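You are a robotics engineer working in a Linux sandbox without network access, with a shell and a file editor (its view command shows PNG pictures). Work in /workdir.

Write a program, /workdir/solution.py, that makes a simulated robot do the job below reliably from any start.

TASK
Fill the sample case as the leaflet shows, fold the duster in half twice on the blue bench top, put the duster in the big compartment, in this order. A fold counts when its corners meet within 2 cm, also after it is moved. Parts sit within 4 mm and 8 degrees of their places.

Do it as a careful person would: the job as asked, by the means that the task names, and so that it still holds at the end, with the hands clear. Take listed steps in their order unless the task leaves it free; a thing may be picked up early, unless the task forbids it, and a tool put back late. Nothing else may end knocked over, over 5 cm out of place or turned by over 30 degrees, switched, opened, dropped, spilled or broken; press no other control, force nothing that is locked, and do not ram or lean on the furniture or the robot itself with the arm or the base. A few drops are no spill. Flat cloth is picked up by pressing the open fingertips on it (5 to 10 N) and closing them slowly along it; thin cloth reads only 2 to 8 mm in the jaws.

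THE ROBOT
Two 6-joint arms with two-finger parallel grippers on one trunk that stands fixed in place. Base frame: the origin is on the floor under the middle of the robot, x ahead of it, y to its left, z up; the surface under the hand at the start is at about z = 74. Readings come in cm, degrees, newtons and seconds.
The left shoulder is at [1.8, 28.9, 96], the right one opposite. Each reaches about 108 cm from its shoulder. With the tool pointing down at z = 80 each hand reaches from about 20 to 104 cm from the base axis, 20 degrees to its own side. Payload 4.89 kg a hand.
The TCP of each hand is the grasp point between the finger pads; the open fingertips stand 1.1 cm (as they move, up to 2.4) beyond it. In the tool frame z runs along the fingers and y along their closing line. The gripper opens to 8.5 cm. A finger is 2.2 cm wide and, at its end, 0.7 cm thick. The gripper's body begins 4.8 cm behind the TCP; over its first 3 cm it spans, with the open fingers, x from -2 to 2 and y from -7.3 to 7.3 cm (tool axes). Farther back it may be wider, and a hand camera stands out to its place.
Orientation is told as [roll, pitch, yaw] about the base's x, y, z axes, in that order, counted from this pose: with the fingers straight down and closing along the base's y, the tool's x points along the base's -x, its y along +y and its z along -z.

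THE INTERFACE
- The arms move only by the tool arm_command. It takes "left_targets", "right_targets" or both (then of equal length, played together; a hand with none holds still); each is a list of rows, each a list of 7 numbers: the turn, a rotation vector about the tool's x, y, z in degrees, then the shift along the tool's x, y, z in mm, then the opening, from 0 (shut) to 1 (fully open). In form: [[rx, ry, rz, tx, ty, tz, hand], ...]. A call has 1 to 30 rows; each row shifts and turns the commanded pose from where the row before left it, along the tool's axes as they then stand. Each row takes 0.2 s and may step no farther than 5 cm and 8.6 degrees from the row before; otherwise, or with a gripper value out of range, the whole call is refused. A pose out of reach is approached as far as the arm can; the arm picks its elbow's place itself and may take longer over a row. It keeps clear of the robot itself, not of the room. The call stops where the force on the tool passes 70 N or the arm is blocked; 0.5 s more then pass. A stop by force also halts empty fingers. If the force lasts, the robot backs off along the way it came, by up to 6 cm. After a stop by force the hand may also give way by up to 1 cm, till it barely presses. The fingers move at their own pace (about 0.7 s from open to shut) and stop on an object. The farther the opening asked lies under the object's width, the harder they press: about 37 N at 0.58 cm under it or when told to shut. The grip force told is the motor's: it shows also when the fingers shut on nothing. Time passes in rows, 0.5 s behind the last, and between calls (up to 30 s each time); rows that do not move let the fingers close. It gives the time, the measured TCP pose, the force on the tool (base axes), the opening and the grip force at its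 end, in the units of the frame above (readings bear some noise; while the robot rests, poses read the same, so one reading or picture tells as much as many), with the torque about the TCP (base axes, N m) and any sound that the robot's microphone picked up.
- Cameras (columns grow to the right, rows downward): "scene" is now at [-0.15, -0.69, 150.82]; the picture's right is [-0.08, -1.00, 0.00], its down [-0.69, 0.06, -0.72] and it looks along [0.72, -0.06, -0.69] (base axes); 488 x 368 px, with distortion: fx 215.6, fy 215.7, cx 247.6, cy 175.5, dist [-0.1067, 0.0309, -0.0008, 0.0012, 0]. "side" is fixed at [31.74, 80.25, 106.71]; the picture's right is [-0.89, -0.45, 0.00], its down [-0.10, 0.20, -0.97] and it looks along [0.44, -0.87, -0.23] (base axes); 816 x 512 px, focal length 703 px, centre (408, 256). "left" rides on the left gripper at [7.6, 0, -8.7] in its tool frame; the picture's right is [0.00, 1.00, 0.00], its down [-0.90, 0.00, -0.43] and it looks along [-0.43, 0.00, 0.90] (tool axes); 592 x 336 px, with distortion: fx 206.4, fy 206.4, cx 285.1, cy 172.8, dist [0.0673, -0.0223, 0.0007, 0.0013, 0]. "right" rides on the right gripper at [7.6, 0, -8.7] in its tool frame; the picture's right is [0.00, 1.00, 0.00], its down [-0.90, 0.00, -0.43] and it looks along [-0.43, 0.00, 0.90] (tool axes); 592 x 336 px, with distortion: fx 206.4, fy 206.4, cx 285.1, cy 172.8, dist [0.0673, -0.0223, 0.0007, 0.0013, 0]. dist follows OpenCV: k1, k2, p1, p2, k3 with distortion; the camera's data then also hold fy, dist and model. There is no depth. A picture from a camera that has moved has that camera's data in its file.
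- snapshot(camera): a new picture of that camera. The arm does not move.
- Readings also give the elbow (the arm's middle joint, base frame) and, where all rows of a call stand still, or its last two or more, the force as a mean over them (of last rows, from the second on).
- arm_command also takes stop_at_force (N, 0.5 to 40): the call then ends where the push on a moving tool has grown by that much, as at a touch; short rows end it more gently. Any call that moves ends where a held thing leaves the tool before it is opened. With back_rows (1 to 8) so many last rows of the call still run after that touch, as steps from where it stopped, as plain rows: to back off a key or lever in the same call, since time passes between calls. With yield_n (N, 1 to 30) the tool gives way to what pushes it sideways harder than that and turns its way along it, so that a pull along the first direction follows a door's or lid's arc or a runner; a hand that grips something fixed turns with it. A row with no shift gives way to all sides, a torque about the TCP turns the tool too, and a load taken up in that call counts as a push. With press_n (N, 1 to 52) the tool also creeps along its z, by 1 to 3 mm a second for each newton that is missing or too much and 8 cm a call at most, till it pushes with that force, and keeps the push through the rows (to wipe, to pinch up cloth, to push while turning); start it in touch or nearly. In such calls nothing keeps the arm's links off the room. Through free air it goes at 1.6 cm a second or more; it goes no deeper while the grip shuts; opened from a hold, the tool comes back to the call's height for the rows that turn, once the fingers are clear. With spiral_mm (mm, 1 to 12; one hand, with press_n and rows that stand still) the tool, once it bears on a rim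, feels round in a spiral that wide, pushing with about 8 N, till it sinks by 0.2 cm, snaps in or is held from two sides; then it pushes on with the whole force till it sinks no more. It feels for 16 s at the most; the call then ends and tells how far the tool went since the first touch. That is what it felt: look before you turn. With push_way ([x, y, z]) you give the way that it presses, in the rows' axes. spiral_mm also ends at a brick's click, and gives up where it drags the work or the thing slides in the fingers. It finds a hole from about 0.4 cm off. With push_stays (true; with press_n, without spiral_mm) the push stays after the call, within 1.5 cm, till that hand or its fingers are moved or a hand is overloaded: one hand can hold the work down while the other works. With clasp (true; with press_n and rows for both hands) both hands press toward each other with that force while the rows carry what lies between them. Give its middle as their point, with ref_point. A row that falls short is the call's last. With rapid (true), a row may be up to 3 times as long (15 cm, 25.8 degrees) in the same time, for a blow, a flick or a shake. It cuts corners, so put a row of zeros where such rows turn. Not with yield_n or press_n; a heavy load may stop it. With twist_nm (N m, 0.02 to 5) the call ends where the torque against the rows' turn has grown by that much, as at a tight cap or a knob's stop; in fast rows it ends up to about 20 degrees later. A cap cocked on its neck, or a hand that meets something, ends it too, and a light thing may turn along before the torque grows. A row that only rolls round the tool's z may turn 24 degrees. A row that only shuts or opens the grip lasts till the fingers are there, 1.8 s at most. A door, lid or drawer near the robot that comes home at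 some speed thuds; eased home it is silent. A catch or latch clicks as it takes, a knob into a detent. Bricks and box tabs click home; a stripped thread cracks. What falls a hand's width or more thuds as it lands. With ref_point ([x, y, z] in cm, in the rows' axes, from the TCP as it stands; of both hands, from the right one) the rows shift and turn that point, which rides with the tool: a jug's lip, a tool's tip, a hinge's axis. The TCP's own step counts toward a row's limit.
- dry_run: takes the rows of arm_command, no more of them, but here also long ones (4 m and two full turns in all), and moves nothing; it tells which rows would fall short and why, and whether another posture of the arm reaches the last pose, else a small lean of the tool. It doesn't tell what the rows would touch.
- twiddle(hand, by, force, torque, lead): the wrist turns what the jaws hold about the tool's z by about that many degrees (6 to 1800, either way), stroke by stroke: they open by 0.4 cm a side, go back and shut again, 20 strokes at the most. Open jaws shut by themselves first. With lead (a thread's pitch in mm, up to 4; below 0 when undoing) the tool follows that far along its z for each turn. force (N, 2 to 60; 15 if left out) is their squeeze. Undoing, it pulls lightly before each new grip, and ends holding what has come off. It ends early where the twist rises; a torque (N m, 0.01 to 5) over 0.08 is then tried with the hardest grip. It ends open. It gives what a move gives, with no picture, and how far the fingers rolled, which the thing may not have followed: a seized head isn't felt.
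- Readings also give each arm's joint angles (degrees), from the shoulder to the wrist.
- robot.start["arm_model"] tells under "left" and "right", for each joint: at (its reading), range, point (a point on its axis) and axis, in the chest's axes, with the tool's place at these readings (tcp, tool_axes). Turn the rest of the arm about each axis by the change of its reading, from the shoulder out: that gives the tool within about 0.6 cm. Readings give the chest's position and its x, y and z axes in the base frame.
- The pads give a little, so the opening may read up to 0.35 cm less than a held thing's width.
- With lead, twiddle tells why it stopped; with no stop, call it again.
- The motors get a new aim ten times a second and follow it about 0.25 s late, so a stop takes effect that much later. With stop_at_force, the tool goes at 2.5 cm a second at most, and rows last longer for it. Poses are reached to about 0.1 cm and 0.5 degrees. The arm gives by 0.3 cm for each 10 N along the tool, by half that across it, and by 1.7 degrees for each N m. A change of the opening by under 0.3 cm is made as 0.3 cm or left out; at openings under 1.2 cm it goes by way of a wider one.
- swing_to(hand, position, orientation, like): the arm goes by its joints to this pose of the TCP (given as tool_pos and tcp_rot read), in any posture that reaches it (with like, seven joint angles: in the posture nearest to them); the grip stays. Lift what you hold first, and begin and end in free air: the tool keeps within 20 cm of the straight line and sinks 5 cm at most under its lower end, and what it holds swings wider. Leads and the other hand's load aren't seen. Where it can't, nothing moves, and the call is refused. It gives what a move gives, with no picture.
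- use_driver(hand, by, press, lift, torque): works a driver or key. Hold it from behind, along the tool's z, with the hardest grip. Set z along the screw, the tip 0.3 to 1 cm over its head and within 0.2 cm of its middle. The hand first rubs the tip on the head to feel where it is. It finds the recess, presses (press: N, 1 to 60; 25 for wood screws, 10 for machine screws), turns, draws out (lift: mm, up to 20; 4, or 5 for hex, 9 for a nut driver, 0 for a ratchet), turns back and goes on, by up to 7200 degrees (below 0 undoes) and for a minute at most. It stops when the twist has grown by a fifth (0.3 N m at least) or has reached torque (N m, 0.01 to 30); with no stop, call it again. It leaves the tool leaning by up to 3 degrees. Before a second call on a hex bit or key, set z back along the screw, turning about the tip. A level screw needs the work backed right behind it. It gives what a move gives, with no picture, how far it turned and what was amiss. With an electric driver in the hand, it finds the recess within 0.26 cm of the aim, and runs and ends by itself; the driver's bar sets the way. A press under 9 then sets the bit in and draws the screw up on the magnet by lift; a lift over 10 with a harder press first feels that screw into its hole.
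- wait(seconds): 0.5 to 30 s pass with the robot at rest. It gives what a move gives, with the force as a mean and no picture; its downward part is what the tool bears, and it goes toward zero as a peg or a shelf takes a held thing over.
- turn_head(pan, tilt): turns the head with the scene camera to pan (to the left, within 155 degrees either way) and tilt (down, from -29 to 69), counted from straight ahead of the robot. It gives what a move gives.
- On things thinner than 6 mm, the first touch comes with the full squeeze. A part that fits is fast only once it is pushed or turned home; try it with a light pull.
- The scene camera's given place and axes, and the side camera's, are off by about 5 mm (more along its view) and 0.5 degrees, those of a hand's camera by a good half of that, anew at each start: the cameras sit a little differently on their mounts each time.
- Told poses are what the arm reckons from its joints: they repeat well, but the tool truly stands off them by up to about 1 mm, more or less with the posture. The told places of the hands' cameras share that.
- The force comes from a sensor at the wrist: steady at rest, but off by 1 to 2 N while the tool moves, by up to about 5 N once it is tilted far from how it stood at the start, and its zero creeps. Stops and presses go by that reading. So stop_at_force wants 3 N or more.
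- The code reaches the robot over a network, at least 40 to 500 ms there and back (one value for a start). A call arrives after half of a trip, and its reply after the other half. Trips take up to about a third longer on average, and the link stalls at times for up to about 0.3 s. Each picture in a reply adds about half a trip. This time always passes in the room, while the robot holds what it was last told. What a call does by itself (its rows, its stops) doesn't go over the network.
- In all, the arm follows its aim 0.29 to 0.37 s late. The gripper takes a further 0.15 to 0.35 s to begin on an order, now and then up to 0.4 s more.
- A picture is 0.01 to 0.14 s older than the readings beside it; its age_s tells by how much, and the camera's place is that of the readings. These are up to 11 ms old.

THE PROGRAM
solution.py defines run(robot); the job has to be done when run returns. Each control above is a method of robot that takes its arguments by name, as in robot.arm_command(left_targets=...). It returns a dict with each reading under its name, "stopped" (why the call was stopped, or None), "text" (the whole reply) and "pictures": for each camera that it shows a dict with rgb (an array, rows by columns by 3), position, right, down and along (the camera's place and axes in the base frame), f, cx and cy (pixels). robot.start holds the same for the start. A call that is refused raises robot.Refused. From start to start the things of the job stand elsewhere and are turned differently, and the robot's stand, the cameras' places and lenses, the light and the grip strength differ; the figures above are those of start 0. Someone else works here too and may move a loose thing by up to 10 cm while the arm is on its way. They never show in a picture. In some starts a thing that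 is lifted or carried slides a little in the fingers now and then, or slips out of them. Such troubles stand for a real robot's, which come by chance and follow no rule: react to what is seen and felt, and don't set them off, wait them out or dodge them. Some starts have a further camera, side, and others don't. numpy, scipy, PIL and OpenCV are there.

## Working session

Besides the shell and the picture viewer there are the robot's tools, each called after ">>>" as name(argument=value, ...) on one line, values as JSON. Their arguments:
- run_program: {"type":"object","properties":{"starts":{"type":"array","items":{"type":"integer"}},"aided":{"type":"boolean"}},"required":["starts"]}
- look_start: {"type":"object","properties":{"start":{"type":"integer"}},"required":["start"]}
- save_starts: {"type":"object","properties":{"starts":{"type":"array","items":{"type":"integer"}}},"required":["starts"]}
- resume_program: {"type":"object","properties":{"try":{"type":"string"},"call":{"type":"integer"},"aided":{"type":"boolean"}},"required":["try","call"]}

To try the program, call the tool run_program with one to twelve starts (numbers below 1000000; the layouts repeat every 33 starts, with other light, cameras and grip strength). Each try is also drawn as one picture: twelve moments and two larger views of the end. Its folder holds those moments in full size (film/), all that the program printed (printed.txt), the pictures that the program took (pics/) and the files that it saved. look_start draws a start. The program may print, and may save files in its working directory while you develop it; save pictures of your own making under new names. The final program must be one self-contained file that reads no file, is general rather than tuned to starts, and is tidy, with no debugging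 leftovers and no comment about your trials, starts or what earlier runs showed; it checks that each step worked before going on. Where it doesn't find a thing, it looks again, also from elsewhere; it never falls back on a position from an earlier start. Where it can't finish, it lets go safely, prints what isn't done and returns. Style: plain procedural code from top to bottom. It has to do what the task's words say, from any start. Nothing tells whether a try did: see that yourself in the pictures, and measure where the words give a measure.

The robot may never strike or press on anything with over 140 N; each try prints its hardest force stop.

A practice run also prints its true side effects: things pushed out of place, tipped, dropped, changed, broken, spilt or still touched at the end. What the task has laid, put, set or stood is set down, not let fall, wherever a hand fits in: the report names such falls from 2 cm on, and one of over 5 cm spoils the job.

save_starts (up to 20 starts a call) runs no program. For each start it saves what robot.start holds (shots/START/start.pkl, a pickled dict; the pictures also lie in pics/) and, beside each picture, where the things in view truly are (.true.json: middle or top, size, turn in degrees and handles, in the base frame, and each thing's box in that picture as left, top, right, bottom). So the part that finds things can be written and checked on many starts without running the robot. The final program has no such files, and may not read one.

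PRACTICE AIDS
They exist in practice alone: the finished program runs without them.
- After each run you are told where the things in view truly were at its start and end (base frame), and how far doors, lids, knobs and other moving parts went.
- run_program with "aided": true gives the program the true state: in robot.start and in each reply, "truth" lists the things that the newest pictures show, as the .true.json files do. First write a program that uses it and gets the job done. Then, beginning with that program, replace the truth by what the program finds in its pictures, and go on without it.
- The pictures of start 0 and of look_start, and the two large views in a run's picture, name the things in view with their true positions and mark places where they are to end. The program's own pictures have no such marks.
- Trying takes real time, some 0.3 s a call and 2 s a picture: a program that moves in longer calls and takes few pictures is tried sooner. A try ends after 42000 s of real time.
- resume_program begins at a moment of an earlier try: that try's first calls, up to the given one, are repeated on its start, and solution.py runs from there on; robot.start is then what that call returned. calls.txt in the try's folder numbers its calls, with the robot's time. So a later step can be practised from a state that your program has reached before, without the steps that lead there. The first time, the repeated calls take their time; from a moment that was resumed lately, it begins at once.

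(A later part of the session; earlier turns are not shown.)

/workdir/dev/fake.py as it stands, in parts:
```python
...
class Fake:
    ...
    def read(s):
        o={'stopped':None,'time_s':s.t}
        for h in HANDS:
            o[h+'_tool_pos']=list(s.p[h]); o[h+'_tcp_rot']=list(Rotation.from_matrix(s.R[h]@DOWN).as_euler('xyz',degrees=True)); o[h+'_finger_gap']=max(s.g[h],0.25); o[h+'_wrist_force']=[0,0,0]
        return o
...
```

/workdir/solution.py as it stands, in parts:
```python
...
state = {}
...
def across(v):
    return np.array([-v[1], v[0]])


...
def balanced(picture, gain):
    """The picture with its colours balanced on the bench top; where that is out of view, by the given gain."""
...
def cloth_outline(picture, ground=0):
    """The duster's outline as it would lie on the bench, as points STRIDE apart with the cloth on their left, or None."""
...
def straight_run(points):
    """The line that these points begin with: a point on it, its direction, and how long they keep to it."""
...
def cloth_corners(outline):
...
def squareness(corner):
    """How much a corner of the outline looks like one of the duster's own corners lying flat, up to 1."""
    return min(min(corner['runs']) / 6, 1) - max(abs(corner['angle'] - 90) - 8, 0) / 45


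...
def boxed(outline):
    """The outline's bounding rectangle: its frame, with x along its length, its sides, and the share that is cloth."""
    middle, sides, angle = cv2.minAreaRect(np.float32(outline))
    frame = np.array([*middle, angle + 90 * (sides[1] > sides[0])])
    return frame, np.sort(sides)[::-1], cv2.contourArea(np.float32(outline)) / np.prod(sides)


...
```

```bash
cd /workdir && md5sum solution.py && ls runs/024_start301 runs/024_start301/film && ls runs/024_start301/pics | wc -l && ls runs/024_start301/pics | tail -8 && cat runs/024_start301/printed.txt | cut -c1-300; python3 - <<'E'
import numpy as np, itertools
C={300:[[69.2, 10.0, 76.3], [69.1, 10.1, 76.1], [69.4, 9.8, 75.6], [69.7, 10.8, 74.6]],
301:[[76.7, -8.9, 76.5], [78.5, -8.3, 74.7], [76.6, -9.4, 75.3], [76.4, -8.7, 75.5]],
302:[[64.1, -1.5, 74.6], [64.7, -1.2, 75.5], [64.2, -1.3, 75.0], [64.3, -1.2, 74.8]],
303:[[65.0, -0.8, 75.5], [65.2, -0.9, 74.9], [65.0, -0.8, 74.7], [65.5, -0.9, 74.6]],
304:[[81.7, -19.9, 74.8], [81.6, -19.9, 74.6], [82.3, -20.2, 74.9], [82.0, -20.0, 74.9]],
305:[[69.3, -17.0, 74.6], [69.5, -17.0, 75.2], [69.3, -17.1, 75.0], [69.4, -16.9, 74.8]],
306:[[68.4, -2.1, 75.1], [68.8, -2.2, 75.2], [68.3, -2.4, 74.6], [68.4, -2.2, 74.9]],
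307:[[72.0, -9.2, 74.9], [72.1, -9.2, 74.8], [72.1, -9.5, 74.6], [72.3, -8.8, 75.6]],
308:[[62.7, 16.9, 75.3], [62.9, 16.4, 74.8], [62.7, 16.7, 74.6], [63.4, 17.0, 75.4]],
309:[[68.4, -9.0, 74.8], [68.5, -9.0, 74.6], [68.7, -8.6, 75.5], [68.4, -8.7, 75.5]],
310:[[68.8, 1.6, 74.7], [68.9, 1.8, 74.8], [69.3, 1.4, 76.1], [69.2, 1.4, 74.6]],
311:[[65.7, 27.6, 74.6], [66.7, 27.3, 75.3], [65.5, 27.3, 74.8], [66.1, 27.5, 74.8]]}
for s,c in C.items():
    c=np.array(c); d=[c[a]-c[b] for a,b in itertools.combinations(range(4),2)]
    print(s,'level %.2f  3d %.2f'%(max(np.hypot(*v[:2]) for v in d),max(np.linalg.norm(v) for v in d)))
E
```

```text
88490a74df73ac00801dde6b4346aabc  solution.py
runs/024_start301:
calls.txt
film
film.png
pics
printed.txt
solution.py

runs/024_start301/film:
00_0s.png
01_1015s.png
02_1192s.png
03_1289s.png
04_1341s.png
05_1413s.png
06_1571s.png
07_1594s.png
08_1659s.png
09_1680s.png
10_1716s.png
11_1950s.png
532
977_scene.json
977_scene.png
981_scene.json
981_scene.png
983_scene.json
983_scene.png
987_scene.json
987_scene.png
Done.
300 level 1.04  3d 1.94
301 level 2.20  3d 2.62
302 level 0.67  3d 1.12
303 level 0.51  3d 1.03
304 level 0.76  3d 0.82
305 level 0.22  3d 0.63
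306 level 0.54  3d 0.81
307 level 0.73  3d 1.24
308 level 0.78  3d 1.10
309 level 0.50  3d 1.00
310 level 0.57  3d 1.50
311 level 1.20  3d 1.30
```

View /workdir/runs/024_start301/film.png

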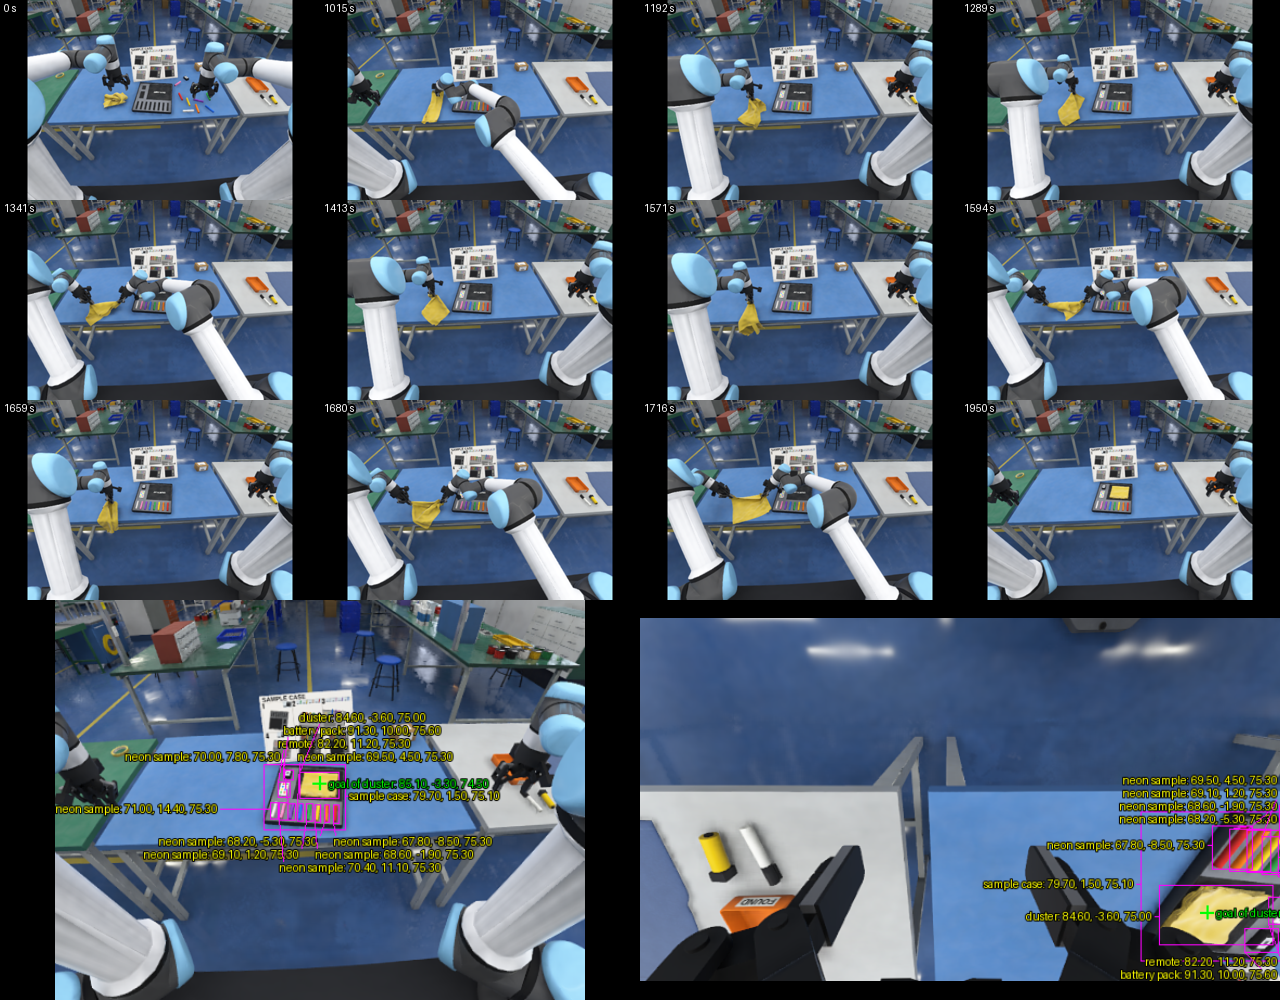

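```bash
cd /workdir && python3 - <<'E'
import glob,re,json,cv2,numpy as np
tiles=[]
for s in range(300,312):
    fs=sorted(glob.glob(f'runs/024_start{s}/pics/*.png'),key=lambda f:int(re.search(r'/(\d+)_',f.split('pics')[1])[1]))
    f=[f for f in fs if 'scene' not in f and 'side' not in f][-1]
    im=cv2.imread(f); 
    g=im.astype(int); y=(g[...,2]-g[...,0]>60)&(g[...,1]-g[...,0]>50)
    n,l,st,c=cv2.connectedComponentsWithStats(np.uint8(y)); k=1+st[1:,4].argmax(); cx,cy=map(int,c[k])
    im=cv2.copyMakeBorder(im,200,200,200,200,0)[cy+200-120:cy+200+120,cx+200-160:cx+200+160]
    im=cv2.resize(im,None,fx=1.25,fy=1.25,interpolation=cv2.INTER_CUBIC)
    cv2.putText(im,str(s),(5,20),0,0.7,(255,255,255),2); tiles.append(im)
cv2.imwrite('tmp/a.png',np.vstack([np.hstack(tiles[i:i+4]) for i in (0,4,8)]))
E
cat runs/024_start301/pics/987_scene.json | head -c 700; ls runs/024_start301/pics | sed 's/_/ /' | sort -n | grep png | awk '{printf "%s%s ",$1,substr($2,1,1)}'
```

```text
{"position": [-0.11, -0.46, 150.86], "right": [-0.0552, -0.9985, 0.0001], "down": [-0.6881, 0.038, -0.7246], "along": [0.7235, -0.04, -0.6892], "f": 249.8, "cx": 247.6, "cy": 175.5, "fy": 250.0, "dist": [-0.1067, 0.0309, -0.0008, 0.0012, 0], "model": "radial", "age_s": 0.091}000l 000r 000s 000s 004r 008l 011l 013l 017r 020r 022r 025r 034r 045r 048r 057r 068r 071r 081r 092r 094r 104r 114r 117r 126r 136r 139r 148r 158r 160r 169r 179r 182r 191r 200r 203r 205r 207r 209r 212r 229l 238l 247l 251r 260r 262r 271r 281r 283r 286l 288l 290s 291s 293l 302s 304s 308s 310s 311s 318s 326s 328s 330s 332s 334s 336s 337s 344s 352s 354s 356s 358s 360s 362s 364s 365s 372s 374s 376s 380s 387s 394l 403s 405s 407s 409s 411s 412s 419s 427s 429s 431s 433s 434s 441s 443s 445s 449s 456s 463l 471s 473s 475s 476s 483s 487s 494s 501l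 503l 509l 516l 524l 525r 530l 531r 540l 548s 550s 552s 554s 556s 560s 562s 564s 568s 570s 577l 585s 587s 589s 591s 592s 599s 607s 609s 610s 617s 625s 627s 629s 631s 633s 634s 641s 649s 651s 653s 655s 656s 663s 665s 667s 671s 678s 680s 687l 695s 697s 699s 701s 703s 705s 707s 708s 715s 723s 725s 727s 729s 731s 735s 737s 739s 743s 745s 752l 760s 762s 764s 766s 768s 770s 771s 778s 782s 784s 786s 790s 797s 799s 806l 814s 816s 818s 820s 821s 828l 836s 838s 840s 842s 843s 850s 854s 861s 865s 867s 875l 883s 885s 887s 889s 890s 897s 899s 903s 910s 912s 919l 921l 927l 933l 941l 942r 947l 948r 957l 965s 967s 969s 970s 977s 981s 983s 987s 1001l 1009s 1011s 1013s 1014s 1021s 1023s 1025s 1029s 1036s 1040s 1042s 1049l 1051l 1057l 1063l 1069l 1077l 1078r 1086l 1089l 1095l 1101l 1109l 1110r 1119l 1122r 1125l 1132l 1144r 1146r 
```

View /workdir/tmp/a.png

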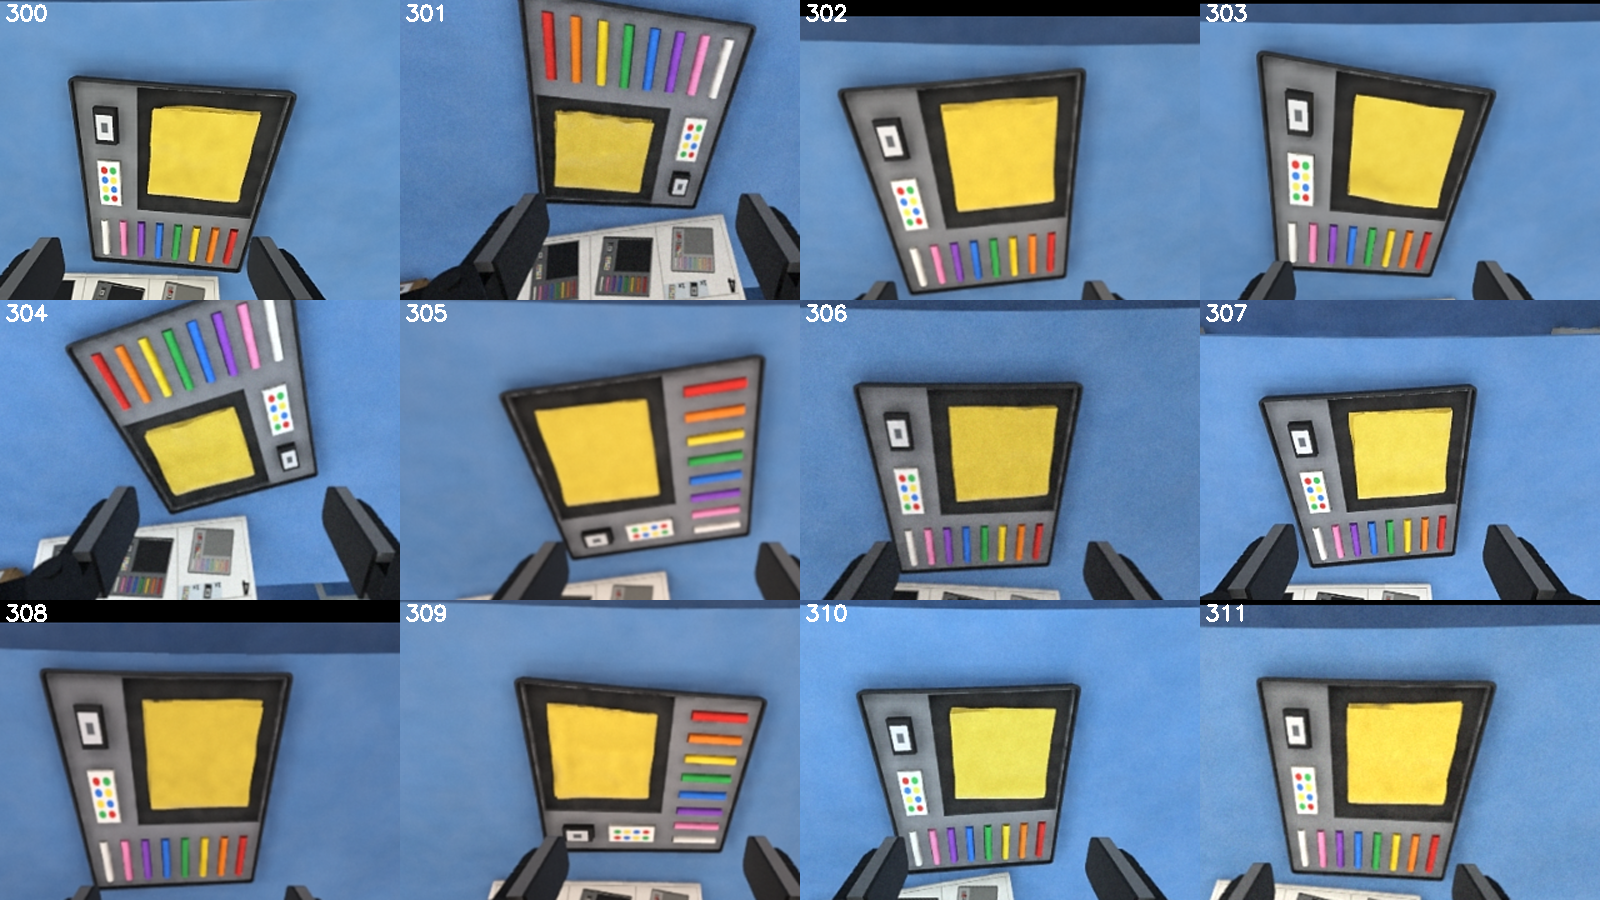

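```bash
cd /workdir && python3 - <<'E'
import glob,re,json,cv2,numpy as np
tiles=[]
for n in '501 516 524 525 530 531 919 933 941 942 947 948 1049 1069 1077 1078 1086 1101 1109 1110 1119 1125 1132 1144'.split():
    f=glob.glob(f'runs/024_start301/pics/{n}_*.png')[0]
    im=cv2.imread(f)
    g=im.astype(int); y=(g[...,2]-g[...,0]>60)&(g[...,1]-g[...,0]>50)
    k_,l,st,c=cv2.connectedComponentsWithStats(np.uint8(y)); k=1+st[1:,4].argmax(); cx,cy=map(int,c[k])
    im=cv2.copyMakeBorder(im,200,200,200,200,0)[cy+200-125:cy+200+125,cx+200-140:cx+200+140].copy()
    cv2.putText(im,n,(5,20),0,0.7,(255,255,255),2); tiles.append(im)
cv2.imwrite('tmp/a.png',np.vstack([np.hstack(tiles[i:i+6]) for i in (0,6,12,18)]))
E
```

```text
(no output)
```

View /workdir/tmp/a.png

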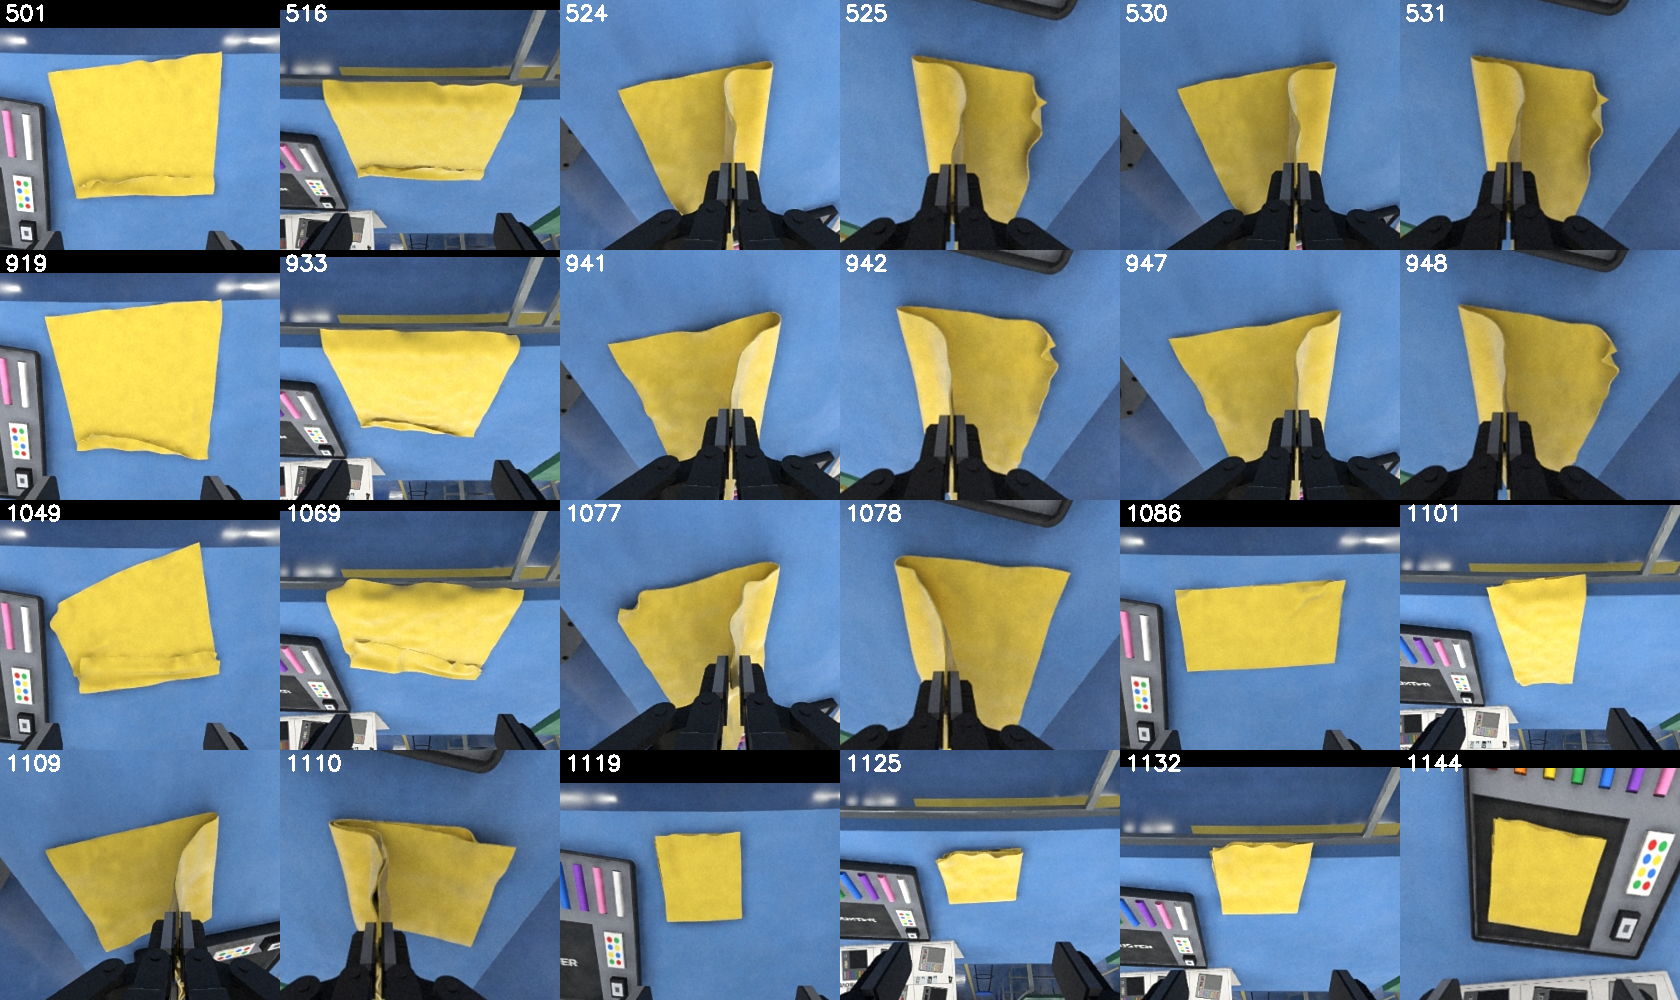

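```bash
cd /workdir && cat > seq.py <<'E'
import glob,re,json,cv2,numpy as np,sys
tiles=[]
for run in sys.argv[1:]:
    fs=sorted(glob.glob(f'runs/{run}/pics/*.png'),key=lambda f:int(f.split('/')[-1].split('_')[0]))
    first=[i for i,f in enumerate(fs) if 'scene' in f and '/000_' not in f][0]
    print(run,' '.join(f.split('/')[-1].split('_')[0].lstrip('0')+f.split('_')[-1][0] for f in fs[first:]))
    for f in fs[first:]:
        if 'scene' in f: continue
        im=cv2.imread(f)
        g=im.astype(int); y=(g[...,2]-g[...,0]>50)&(g[...,1]-g[...,0]>40)
        k_,l,st,c=cv2.connectedComponentsWithStats(np.uint8(y))
        if k_<2: continue
        k=1+st[1:,4].argmax(); cx,cy=map(int,c[k])
        im=cv2.copyMakeBorder(im,200,200,200,200,0)[cy+200-115:cy+200+115,cx+200-130:cx+200+130].copy()
        im=cv2.resize(im,None,fx=.75,fy=.75,interpolation=cv2.INTER_AREA)
        cv2.putText(im,run[-3:]+' '+f.split('/')[-1].split('_')[0],(5,16),0,0.5,(255,255,255),1); tiles.append(im)
while len(tiles)%9: tiles.append(0*tiles[0])
cv2.imwrite('tmp/a.png',np.vstack([np.hstack(tiles[i:i+9]) for i in range(0,len(tiles),9)]))
E
python3 seq.py 024_start309 024_start300
```

```text
024_start309 300s 301s 303l 312s 314s 316s 318s 319s 326s 330s 337s 339s 346r 355s 357s 359s 361s 362s 369s 373s 380s 382s 389r 391r 397r 406l 407r 415r 417r 423r 430r 438l 439r 449r 451r 453r 459r 472r 481s 485s 487s 489s 490s 497s 505s 507s 509s 510s 517s 525s 527s 529s 531s 532s 539s 547s 549s 551s 553s 554s 561s 572r 580s 582s 583s 590s 592s 594s 598s 606r 614s 616s 618s 619s 626s 634s 636s 638s 639s 646s 654s 656s 658s 660s 661s 668s 676s 678s 680s 681s 688s 699r 707s 709s 711s 712s 719s 727s 729s 731s 732s 739s 747s 749s 751s 753s 754s 761s 769s 771s 773s 775s 777s 779s 780s 787s 789s 793s 800s 804s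 806s 813r 821s 823s 825s 827s 828s 835s 839s 841s 845s 852s 854s 861r 863r 869r 877l 878r 886r 888r 895r 901r 909l 910r 918r 920r 922r 928r 941r 943r
024_start300 368s 369s 371l 379s 383s 385s 386s 393s 401s 403s 404s 411r 420s 422s 424s 426s 427s 434s 436s 440s 447s 449s 456r 464s 466s 468s 470s 472s 474s 475s 482s 484s 486s 488s 492s 499s 501s 508r 510r 516r 522r 531l 532r 540r 542r 549r 555r 563l 564r 574r 577l 580r 586r 599l 601l
```

View /workdir/tmp/a.png

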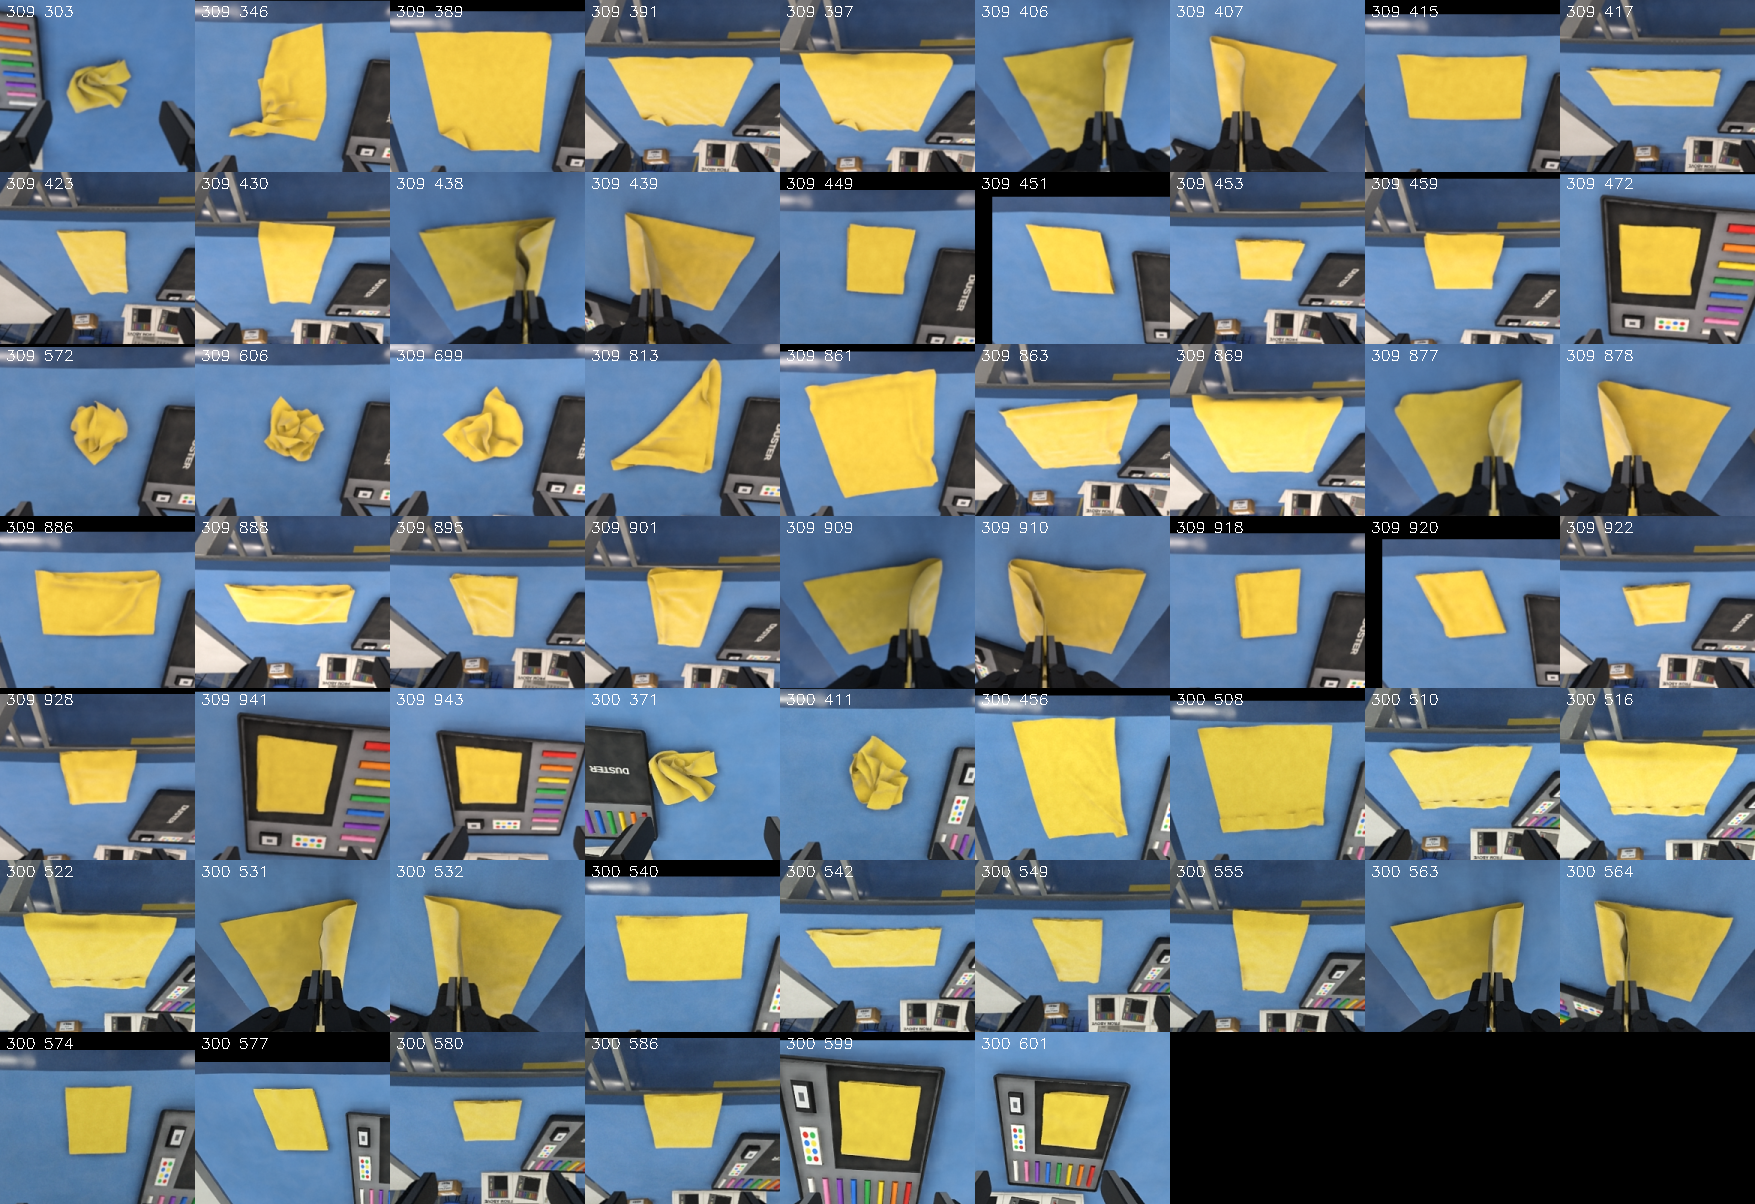

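```bash
cd /workdir && cat > dev/t40.py <<'E'
import sys,glob,json,cv2,numpy as np,importlib.util,re
spec=importlib.util.spec_from_file_location('S',sys.argv[1]); S=importlib.util.module_from_spec(spec); spec.loader.exec_module(S)
def load(f):
    p={k:(np.array(v) if isinstance(v,list) else v) for k,v in json.load(open(f[:-3]+'json')).items()}
    p['rgb']=cv2.imread(f)[...,::-1].copy()
    return S.balanced(p,np.ones(3,np.float32))
for run in sys.argv[2:]:
    fs=sorted(glob.glob(f'{run}/pics/*.png'),key=lambda f:int(f.split('/')[-1].split('_')[0]))
    num=[int(f.split('/')[-1].split('_')[0]) for f in fs]
    first=[i for i,f in enumerate(fs) if 'scene' in f and '/000_' not in f][0]
    S.state['front']=63 if '307' in run else 58
    print(run)
    for i in range(first,len(fs)-1):
        if 'left' in fs[i] and 'right' in fs[i+1] and num[i+1]==num[i]+1:
            out=[]
            for f,sg in ((fs[i],1),(fs[i+1],-1)):
                p=load(f); o=S.cloth_outline(p)
                cs=S.cloth_corners(o)
                c=max(cs,key=lambda c:-c['tip'][0]+0.6*sg*c['tip'][1]+3*S.squareness(c))
                out.append('tip %s ang %3.0f runs %4.1f %4.1f sq %5.2f'%(np.round(c['tip'],1),c['angle'],*c['runs'],S.squareness(c)))
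            print('  ',num[i],' | '.join(out))
    for f in fs[-2:]+[f for f in fs if '309/pics/472' in f]:
        o=S.cloth_outline(load(f)); b=S.boxed(o); print('   end',f.split('/')[-1],np.round(b[1]/1.03,2),round(b[2],3))
E
python3 dev/t40.py solution.py runs/024_start3*; grep -h "^   below" runs/0{17,18,19,20,21}_*/log.txt 2>/dev/null | python3 -c "
import sys,re
for l in sys.stdin:
    print(' '.join('%s/%s'%m for m in re.findall(r'\], (\d+), (?:np.float64\()?(-?[\d.]+)',l)),end=' ; ')"
```

```text
runs/024_start300
   531 tip [60.8 -7.7] ang  88 runs 19.0 15.0 sq  1.00 | tip [ 61.7 -37.5] ang  87 runs 15.0 21.4 sq  1.00
   563 tip [60.8 -8.1] ang  88 runs 14.8 14.8 sq  1.00 | tip [ 61.4 -23. ] ang  90 runs 15.0 15.2 sq  1.00
   end 599_left.png [15.53 14.61] 0.949
   end 601_left.png [15.28 14.76] 0.957
runs/024_start301
   524 tip [62.9 51.5] ang  91 runs 20.4 13.2 sq  1.00 | tip [66.9 22.2] ang 131 runs 10.8  3.4 sq -0.17
   530 tip [62.7 51.7] ang  92 runs 19.8 13.2 sq  1.00 | tip [66.3 22.4] ang 132 runs 10.8  3.4 sq -0.18
   941 tip [61.8 50.9] ang  86 runs 19.6 10.8 sq  1.00 | tip [78.2 22. ] ang  88 runs 20.6 13.0 sq  1.00
   947 tip [61.8 51.4] ang  86 runs 19.6 14.6 sq  1.00 | tip [77.3 22.1] ang  89 runs 19.0 12.8 sq  1.00
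   1077 tip [61.5 48.4] ang 108 runs 19.0  2.8 sq  0.25 | tip [63.5 20.9] ang  87 runs 14.2 24.6 sq  1.00
   1109 tip [61.2 36.5] ang  90 runs 16.4 14.6 sq  1.00 | tip [61.7 23.3] ang  94 runs  3.6 13.8 sq  0.60
   end 1144_right.png [15.75 15.42] 0.958
   end 1146_right.png [15.63 15.59] 0.965
runs/024_start302
   356 tip [ 62.6 -16. ] ang  89 runs 21.8 14.6 sq  1.00 | tip [ 62.2 -45.5] ang  92 runs 15.2 22.8 sq  1.00
   389 tip [ 60.5 -18.1] ang  87 runs 14.6 15.2 sq  1.00 | tip [ 61.5 -32.7] ang  90 runs 15.6 15.4 sq  1.00
   end 423_left.png [15.55 14.99] 0.952
   end 426_right.png [15.65 15.17] 0.954
runs/024_start303
   390 tip [62.2 49.8] ang  91 runs 22.6 15.0 sq  1.00 | tip [63.3 20.4] ang  88 runs 14.0 23.4 sq  1.00
   422 tip [61.3 35.4] ang  89 runs 16.2 15.2 sq  1.00 | tip [61.6 21.2] ang  89 runs 14.8 13.8 sq  1.00
   end 459_left.png [15.29 15.25] 0.948
   end 462_right.png [15.41 15.02] 0.946
runs/024_start304
   374 tip [61.  43.4] ang  92 runs 19.8 15.6 sq  1.00 | tip [60.7 13.5] ang  85 runs 16.2 22.0 sq  1.00
   409 tip [60.8 28.5] ang  91 runs 14.4 15.2 sq  1.00 | tip [61.2 13.6] ang  88 runs 15.6 15.8 sq  1.00
   end 445_right.png [15.96 14.52] 0.954
   end 447_right.png [16.15 14.9 ] 0.961
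runs/024_start305
   464 tip [61.2 48.8] ang  93 runs 20.8 14.8 sq  1.00 | tip [61.4 18.9] ang  92 runs 15.2 21.6 sq  1.00
   497 tip [61.3 34.9] ang  91 runs 15.2 15.0 sq  1.00 | tip [61.4 19.6] ang  87 runs 15.4 14.8 sq  1.00
   end 533_right.png [15.84 15.38] 0.957
   end 535_right.png [15.86 15.46] 0.96
runs/024_start306
   346 tip [62.3 49. ] ang  91 runs 19.0 14.2 sq  1.00 | tip [62.2 19.5] ang  89 runs 15.0 21.8 sq  1.00
   379 tip [60.8 34.2] ang  89 runs 14.8 15.8 sq  1.00 | tip [61.4 18.8] ang  90 runs 16.0 14.8 sq  1.00
   end 415_left.png [15.26 14.8 ] 0.964
   end 419_right.png [15.71 15.17] 0.955
runs/024_start307
   474 tip [66.  44.2] ang  85 runs 19.8 14.8 sq  1.00 | tip [66.7 14.7] ang  94 runs 15.0 20.4 sq  1.00
   507 tip [64.7 27.8] ang  85 runs 14.4 15.8 sq  1.00 | tip [67.2 12.5] ang  93 runs 15.4 15.0 sq  1.00
   end 542_right.png [15.53 15.09] 0.962
   end 545_right.png [15.43 15.33] 0.963
runs/024_start308
   390 tip [ 61.6 -14.4] ang  94 runs 22.0 14.8 sq  1.00 | tip [ 61.3 -42.9] ang  89 runs 15.0 22.8 sq  1.00
   423 tip [ 61.5 -14.4] ang  92 runs 15.4 15.6 sq  1.00 | tip [ 61.2 -28.9] ang  91 runs 15.2 14.4 sq  1.00
   end 458_left.png [15.61 14.8 ] 0.98
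   end 461_right.png [15.73 14.91] 0.968
runs/024_start309
   406 tip [ 62.2 -18.9] ang  91 runs 21.0 14.6 sq  1.00 | tip [ 62.1 -47.4] ang  91 runs 14.8 19.6 sq  1.00
   438 tip [ 61.6 -18.7] ang  89 runs 14.4 15.2 sq  1.00 | tip [ 61.1 -33.2] ang  88 runs 15.2 14.4 sq  1.00
   877 tip [ 62.6 -18.6] ang 101 runs  3.4 13.8 sq  0.50 | tip [ 62.  -47.2] ang  93 runs 15.6 20.0 sq  1.00
   909 tip [ 61.2 -20.2] ang  90 runs 15.2 16.0 sq  1.00 | tip [ 62.2 -35. ] ang  84 runs 13.6 14.2 sq  1.00
   end 941_right.png [15.22 15.1 ] 0.939
   end 943_right.png [15.39 15.25] 0.933
   end 472_right.png [15.59 13.8 ] 0.958
runs/024_start310
   403 tip [ 62.1 -14.4] ang  96 runs 20.2 14.4 sq  1.00 | tip [ 62.4 -44.5] ang  80 runs 14.6 20.4 sq  0.96
   435 tip [ 60.8 -15.6] ang  89 runs 14.6 15.8 sq  1.00 | tip [ 61.6 -30.9] ang  85 runs 15.4 14.2 sq  1.00
   end 469_left.png [15.42 15.04] 0.96
   end 472_right.png [15.29 15.08] 0.955
runs/024_start311
   395 tip [63.2 -1. ] ang  90 runs 23.6 13.0 sq  1.00 | tip [ 60.1 -30.5] ang  84 runs 16.0 18.8 sq  1.00
   428 tip [62.5 -4.3] ang  92 runs 14.2 14.8 sq  1.00 | tip [ 62.3 -18.4] ang  88 runs 14.8 15.4 sq  1.00
   end 462_left.png [15.43 14.7 ] 0.957
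   end 464_left.png [15.39 14.83] 0.966
96/1.0 86/1.0 ; 108/0.55 81/0.98 ; 94/1.0 ; 94/1.0 ; 93/1.0 89/1.0 ; 95/1.0 91/1.0 ; 88/1.0 89/1.0 ; 91/1.0 87/1.0 ; 90/1.0 92/1.0 ; 89/1.0 86/1.0 ; 90/1.0 88/1.0 ; 89/1.0 90/1.0 ; 95/1.0 90/1.0 ; 89/1.0 92/1.0 ; 88/1.0 90/1.0 ; 90/1.0 91/1.0 ; 92/1.0 88/1.0 ; 95/1.0 88/1.0 ; 107/0.8 87/1.0 ; 92/1.0 90/1.0 ; 89/1.0 89/1.0 ; 90/1.0 89/1.0 ; 89/1.0 87/1.0 ; 90/1.0 92/1.0 ; 91/1.0 88/1.0 ; 88/1.0 91/1.0 ; 89/1.0 93/1.0 ; 97/1.0 86/1.0 ; 93/1.0 86/1.0 ; 89/1.0 86/1.0 ; 89/1.0 86/1.0 ; 94/1.0 86/1.0 ; 93/1.0 86/1.0 ; 81/0.98 96/1.0 ; 92/1.0 95/1.0 ; 92/1.0 87/1.0 ; 90/1.0 89/1.0 ; 92/1.0 89/1.0 ; 95/1.0 ; 94/1.0 ; 88/1.0 91/1.0 ; 90/1.0 91/1.0 ; 91/1.0 86/1.0 ; 94/1.0 91/1.0 ; 95/1.0 89/1.0 ; 88/1.0 87/1.0 ; 98/1.0 89/1.0 ; 89/1.0 89/1.0 ; 90/1.0 87/1.0 ; 88/1.0 88/1.0 ; 97/1.0 94/1.0 ; 90/1.0 92/1.0 ; 91/1.0 91/1.0 ; 91/1.0 93/1.0 ; 96/1.0 90/1.0 ; 97/1.0 89/1.0 ; 91/1.0 84/1.0 ; 91/1.0 85/1.0 ; 95/1.0 83/1.0 ; 87/1.0 89/1.0 ; 90/1.0 95/1.0 ; 89/1.0 105/0.84 ; 93/1.0 93/1.0 ; 91/1.0 89/1.0 ; 92/1.0 86/1.0 ; 93/1.0 88/1.0 ; 96/1.0 92/1.0 ; 89/1.0 92/1.0 ; 94/1.0 85/1.0 ; 88/1.0 90/1.0 ; 94/1.0 94/1.0 ; 90/1.0 91/1.0 ; 88/1.0 88/1.0 ; 92/1.0 89/1.0 ; 89/1.0 90/1.0 ; 92/1.0 94/1.0 ; 94/1.0 91/1.0 ; 95/1.0 87/1.0 ; 91/1.0 89/1.0 ; 89/1.0 94/1.0 ; 90/1.0 89/1.0 ; 93/1.0 87/1.0 ; 93/1.0 90/1.0 ; 112/0.33 101/0.93 ; 83/1.0 98/1.0 ; 137/0.04 92/1.0 ; 142/-0.34 92/1.0 ; 90/1.0 92/1.0 ; 88/1.0 92/1.0 ; 89/1.0 90/1.0 ; 91/1.0 89/1.0 ; 93/1.0 94/1.0 ; 91/1.0 87/1.0 ; 92/1.0 95/1.0 ; 88/1.0 91/1.0 ; 92/1.0 91/1.0 ; 93/1.0 86/1.0 ; 93/1.0 89/1.0 ; 91/1.0 94/1.0 ; 89/1.0 91/1.0 ; 92/1.0 87/1.0 ; 92/1.0 87/1.0 ; 85/1.0 93/1.0 ; 92/1.0 89/1.0 ; 90/1.0 91/1.0 ; 89/1.0 89/1.0 ; 87/1.0 89/1.0 ; 97/1.0 86/1.0 ; 92/1.0 93/1.0 ; 90/1.0 90/1.0 ; 89/1.0 89/1.0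 ; 92/1.0 88/1.0 ; 94/1.0 96/1.0 ; 93/1.0 90/1.0 ; 91/1.0 90/1.0 ; 91/1.0 87/1.0 ; 101/0.94 99/0.97 ; 86/1.0 93/1.0 ; 88/1.0 90/1.0 ; 
```

```bash
cd /workdir && for r in $(grep -l "^   below" runs/*/log.txt); do python3 - "$r" <<'E'
import sys,re
ls=open(sys.argv[1]).read().splitlines()
ev=[];flag=False
for l in ls:
    if l.startswith('   below'):
        m=re.findall(r'\], (\d+), (?:np.float64\()?(-?[\d.]+)',l)
        ev.append('B '+' '.join('%s/%s'%x for x in m)); flag|=len(m)<2 or min(float(x[1]) for x in m)<0.7
    elif l.startswith('== fit'):
        v=re.findall(r'\[(.*?)\]',l); 
        if len(v)>1: ev.append('fit['+v[1].replace(' ','')+']')
    elif l.startswith('== spread'): ev.append('S')
if flag and sys.argv[1]>'runs/015': print(sys.argv[1].split('/')[1],' '.join(ev))
E
done; echo; for r in runs/02[01]_*/log.txt; do grep -A1 "^== box 3" $r | python3 -c "
import sys,re
ls=[l for l in sys.stdin if l.startswith('==')]
for a,b in zip(ls[::2],ls[1::2]):
    s=eval(re.findall(r'\[.*?\]',a)[1]); d=eval(re.findall(r'\[.*?\]',b)[1])
    print('$r'[5:17],[round(x/1.03,1) for x in s],a.split()[-1],'true',max(d),'dz',b.split()[-1])"; done
```

```text
017_start10 S B 96/1.0 86/1.0 fit[29.01,29.01,1.8,1.8,29.69,28.42] B 108/0.55 81/0.98 fit[1.79,1.26,2.28,1.72,0.63,2.67] fit[1.22,1.04,2.6,1.51,1.7,1.91]
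017_start16 S S B 94/1.0 B 94/1.0 S
018_start54 S S S S B 95/1.0 B 94/1.0 S
020_start118 S B 112/0.33 101/0.93 fit[0.85,0.51,29.01,28.81,28.7,29.1] B 83/1.0 98/1.0 fit[0.51,0.58,0.89,0.2,0.42,0.32] fit[0.32,0.45,0.81,0.22,0.5,0.5]
020_start121 S S S B 137/0.04 92/1.0 B 142/-0.34 92/1.0 S S B 90/1.0 92/1.0 fit[28.61,28.1,0.6,0.81,28.01,28.7] B 88/1.0 92/1.0 fit[0.36,0.67,0.28,0.76,0.1,0.41] fit[0.3,0.76,0.22,0.71,0.28,0.54]

020_start100 [15.2, 14.9] 0.97 true 1.04 dz 0.5
020_start101 [15.7, 15.0] 0.94 true 1.3 dz 0.8
020_start105 [15.4, 14.9] 0.97 true 0.45 dz 0.5
020_start110 [15.6, 14.8] 0.96 true 0.63 dz 0.5
020_start112 [15.6, 14.6] 0.96 true 0.45 dz 1.3
020_start113 [15.3, 15.1] 0.96 true 0.54 dz 1.2
020_start114 [15.5, 14.5] 0.94 true 0.92 dz 0.6
020_start118 [15.4, 14.8] 0.97 true 0.81 dz 0.9
020_start121 [15.4, 14.9] 0.97 true 0.76 dz 1.1
020_start122 [15.4, 14.6] 0.95 true 0.61 dz 0.8
020_start125 [15.6, 14.9] 0.95 true 1.33 dz 1.0
021_start132 [15.5, 14.9] 0.96 true 0.73 dz 0.6
021_start136 [15.4, 15.0] 0.97 true 0.64 dz 1.0
021_start137 [15.5, 14.8] 0.95 true 0.64 dz 0.6
021_start140 [15.6, 15.1] 0.95 true 0.5 dz 0.7
021_start144 [15.3, 15.1] 0.96 true 0.36 dz 0.5
021_start153 [15.7, 14.9] 0.96 true 0.51 dz 1.1
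021_start159 [15.4, 14.7] 0.95 true 1.5 dz 0.5
021_start160 [15.8, 14.7] 0.93 true 1.56 dz 0.4
021_start161 [15.5, 14.4] 0.97 true 0.41 dz 0.6
021_start163 [15.5, 15.0] 0.96 true 0.5 dz 0.7
021_start164 [15.4, 14.8] 0.96 true 0.5 dz 0.6
```

```bash
cd /workdir && cat > dev/t41.py <<'E'
import sys,glob,json,cv2,numpy as np,importlib.util,re,pickle,os
spec=importlib.util.spec_from_file_location('S','solution.py'); S=importlib.util.module_from_spec(spec); spec.loader.exec_module(S)
def load(f):
    p={k:(np.array(v) if isinstance(v,list) else v) for k,v in json.load(open(f[:-3]+'json')).items()}
    p['rgb']=cv2.imread(f)[...,::-1].copy()
    return S.balanced(p,np.ones(3,np.float32))
def lack(o,c):
    around=np.roll(o,-c['index'],0)
    (a,u,_),(b,v,_)=S.straight_run(around[18:60]),S.straight_run(around[:-60:-1][18:])
    tip=a+u*((b-a)@S.across(v))/(u@S.across(v)+1e-9)
    return -cv2.pointPolygonTest(np.float32(o),tuple(np.float32(tip)),True),np.linalg.norm(tip-c['tip'])
rows=[];tiles=[]
for run in sorted(glob.glob('runs/02[014]_*')):
    fs=sorted(glob.glob(f'{run}/pics/*.png'),key=lambda f:int(f.split('/')[-1].split('_')[0]))
    num=[int(f.split('/')[-1].split('_')[0]) for f in fs]
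    sc=[i for i,f in enumerate(fs) if 'scene' in f and '/000_' not in f]
    if not sc: continue
    S.state['front']=58
    for i in range(sc[0],len(fs)-1):
        if 'left' in fs[i] and 'right' in fs[i+1] and num[i+1]==num[i]+1:
            for f,sg in ((fs[i],1),(fs[i+1],-1)):
                p=load(f); o=S.cloth_outline(p)
                if o is None: continue
                cs=S.cloth_corners(o)
                c=max(cs,key=lambda c:-c['tip'][0]+0.6*sg*c['tip'][1]+S.squareness(c))
                rows.append((*lack(o,c),S.squareness(c),c['angle'],f))
rows.sort(reverse=True)
for r in rows[:16]: print('lack %.2f off %.2f sq %.2f ang %.0f %s'%r)
print(len(rows),np.round(np.percentile([r[0] for r in rows],[5,50,90]),2))
for r in rows[:12]:
    im=cv2.imread(r[-1]); g=im.astype(int); y=(g[...,2]-g[...,0]>50)&(g[...,1]-g[...,0]>40)
    k_,l,st,c=cv2.connectedComponentsWithStats(np.uint8(y)); k=1+st[1:,4].argmax(); cx,cy=map(int,c[k])
    im=cv2.copyMakeBorder(im,200,200,200,200,0)[cy+200-100:cy+200+100,cx+200-130:cx+200+130].copy()
    im=cv2.resize(im,None,fx=1.5,fy=1.5,interpolation=cv2.INTER_CUBIC)
    cv2.putText(im,r[-1][14:].replace('/pics/',' ')+' %.1f'%r[0],(5,16),0,0.5,(255,255,255),1); tiles.append(im)
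cv2.imwrite('tmp/a.png',np.vstack([np.hstack(tiles[i:i+4]) for i in (0,4,8)]))
E
python3 dev/t41.py
```

```text
lack 1.35 off 0.85 sq 1.00 ang 98 runs/021_start163/pics/468_right.png
lack 1.32 off 1.51 sq 0.25 ang 108 runs/024_start301/pics/1077_left.png
lack 1.26 off 2.01 sq -0.33 ang 143 runs/020_start121/pics/442_left.png
lack 1.23 off 1.49 sq 0.60 ang 94 runs/024_start301/pics/1110_right.png
lack 1.06 off 0.70 sq 0.99 ang 98 runs/020_start118/pics/386_left.png
lack 1.05 off 0.91 sq 0.98 ang 99 runs/020_start118/pics/421_right.png
lack 1.00 off 0.98 sq 0.95 ang 100 runs/020_start118/pics/387_right.png
lack 0.90 off 0.62 sq 1.00 ang 96 runs/021_start161/pics/377_right.png
lack 0.86 off 1.36 sq -0.18 ang 132 runs/024_start301/pics/531_right.png
lack 0.84 off 1.48 sq -0.17 ang 131 runs/024_start301/pics/525_right.png
lack 0.84 off 0.58 sq 1.00 ang 93 runs/020_start101/pics/434_left.png
lack 0.83 off 0.60 sq 0.50 ang 101 runs/024_start309/pics/877_left.png
lack 0.75 off 0.25 sq 1.00 ang 89 runs/020_start101/pics/469_right.png
lack 0.70 off 0.46 sq 1.00 ang 91 runs/021_start132/pics/523_right.png
lack 0.69 off 0.39 sq 1.00 ang 93 runs/020_start101/pics/435_right.png
lack 0.68 off 0.46 sq 1.00 ang 91 runs/020_start110/pics/405_right.png
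162 [0.01 0.28 0.67]
```

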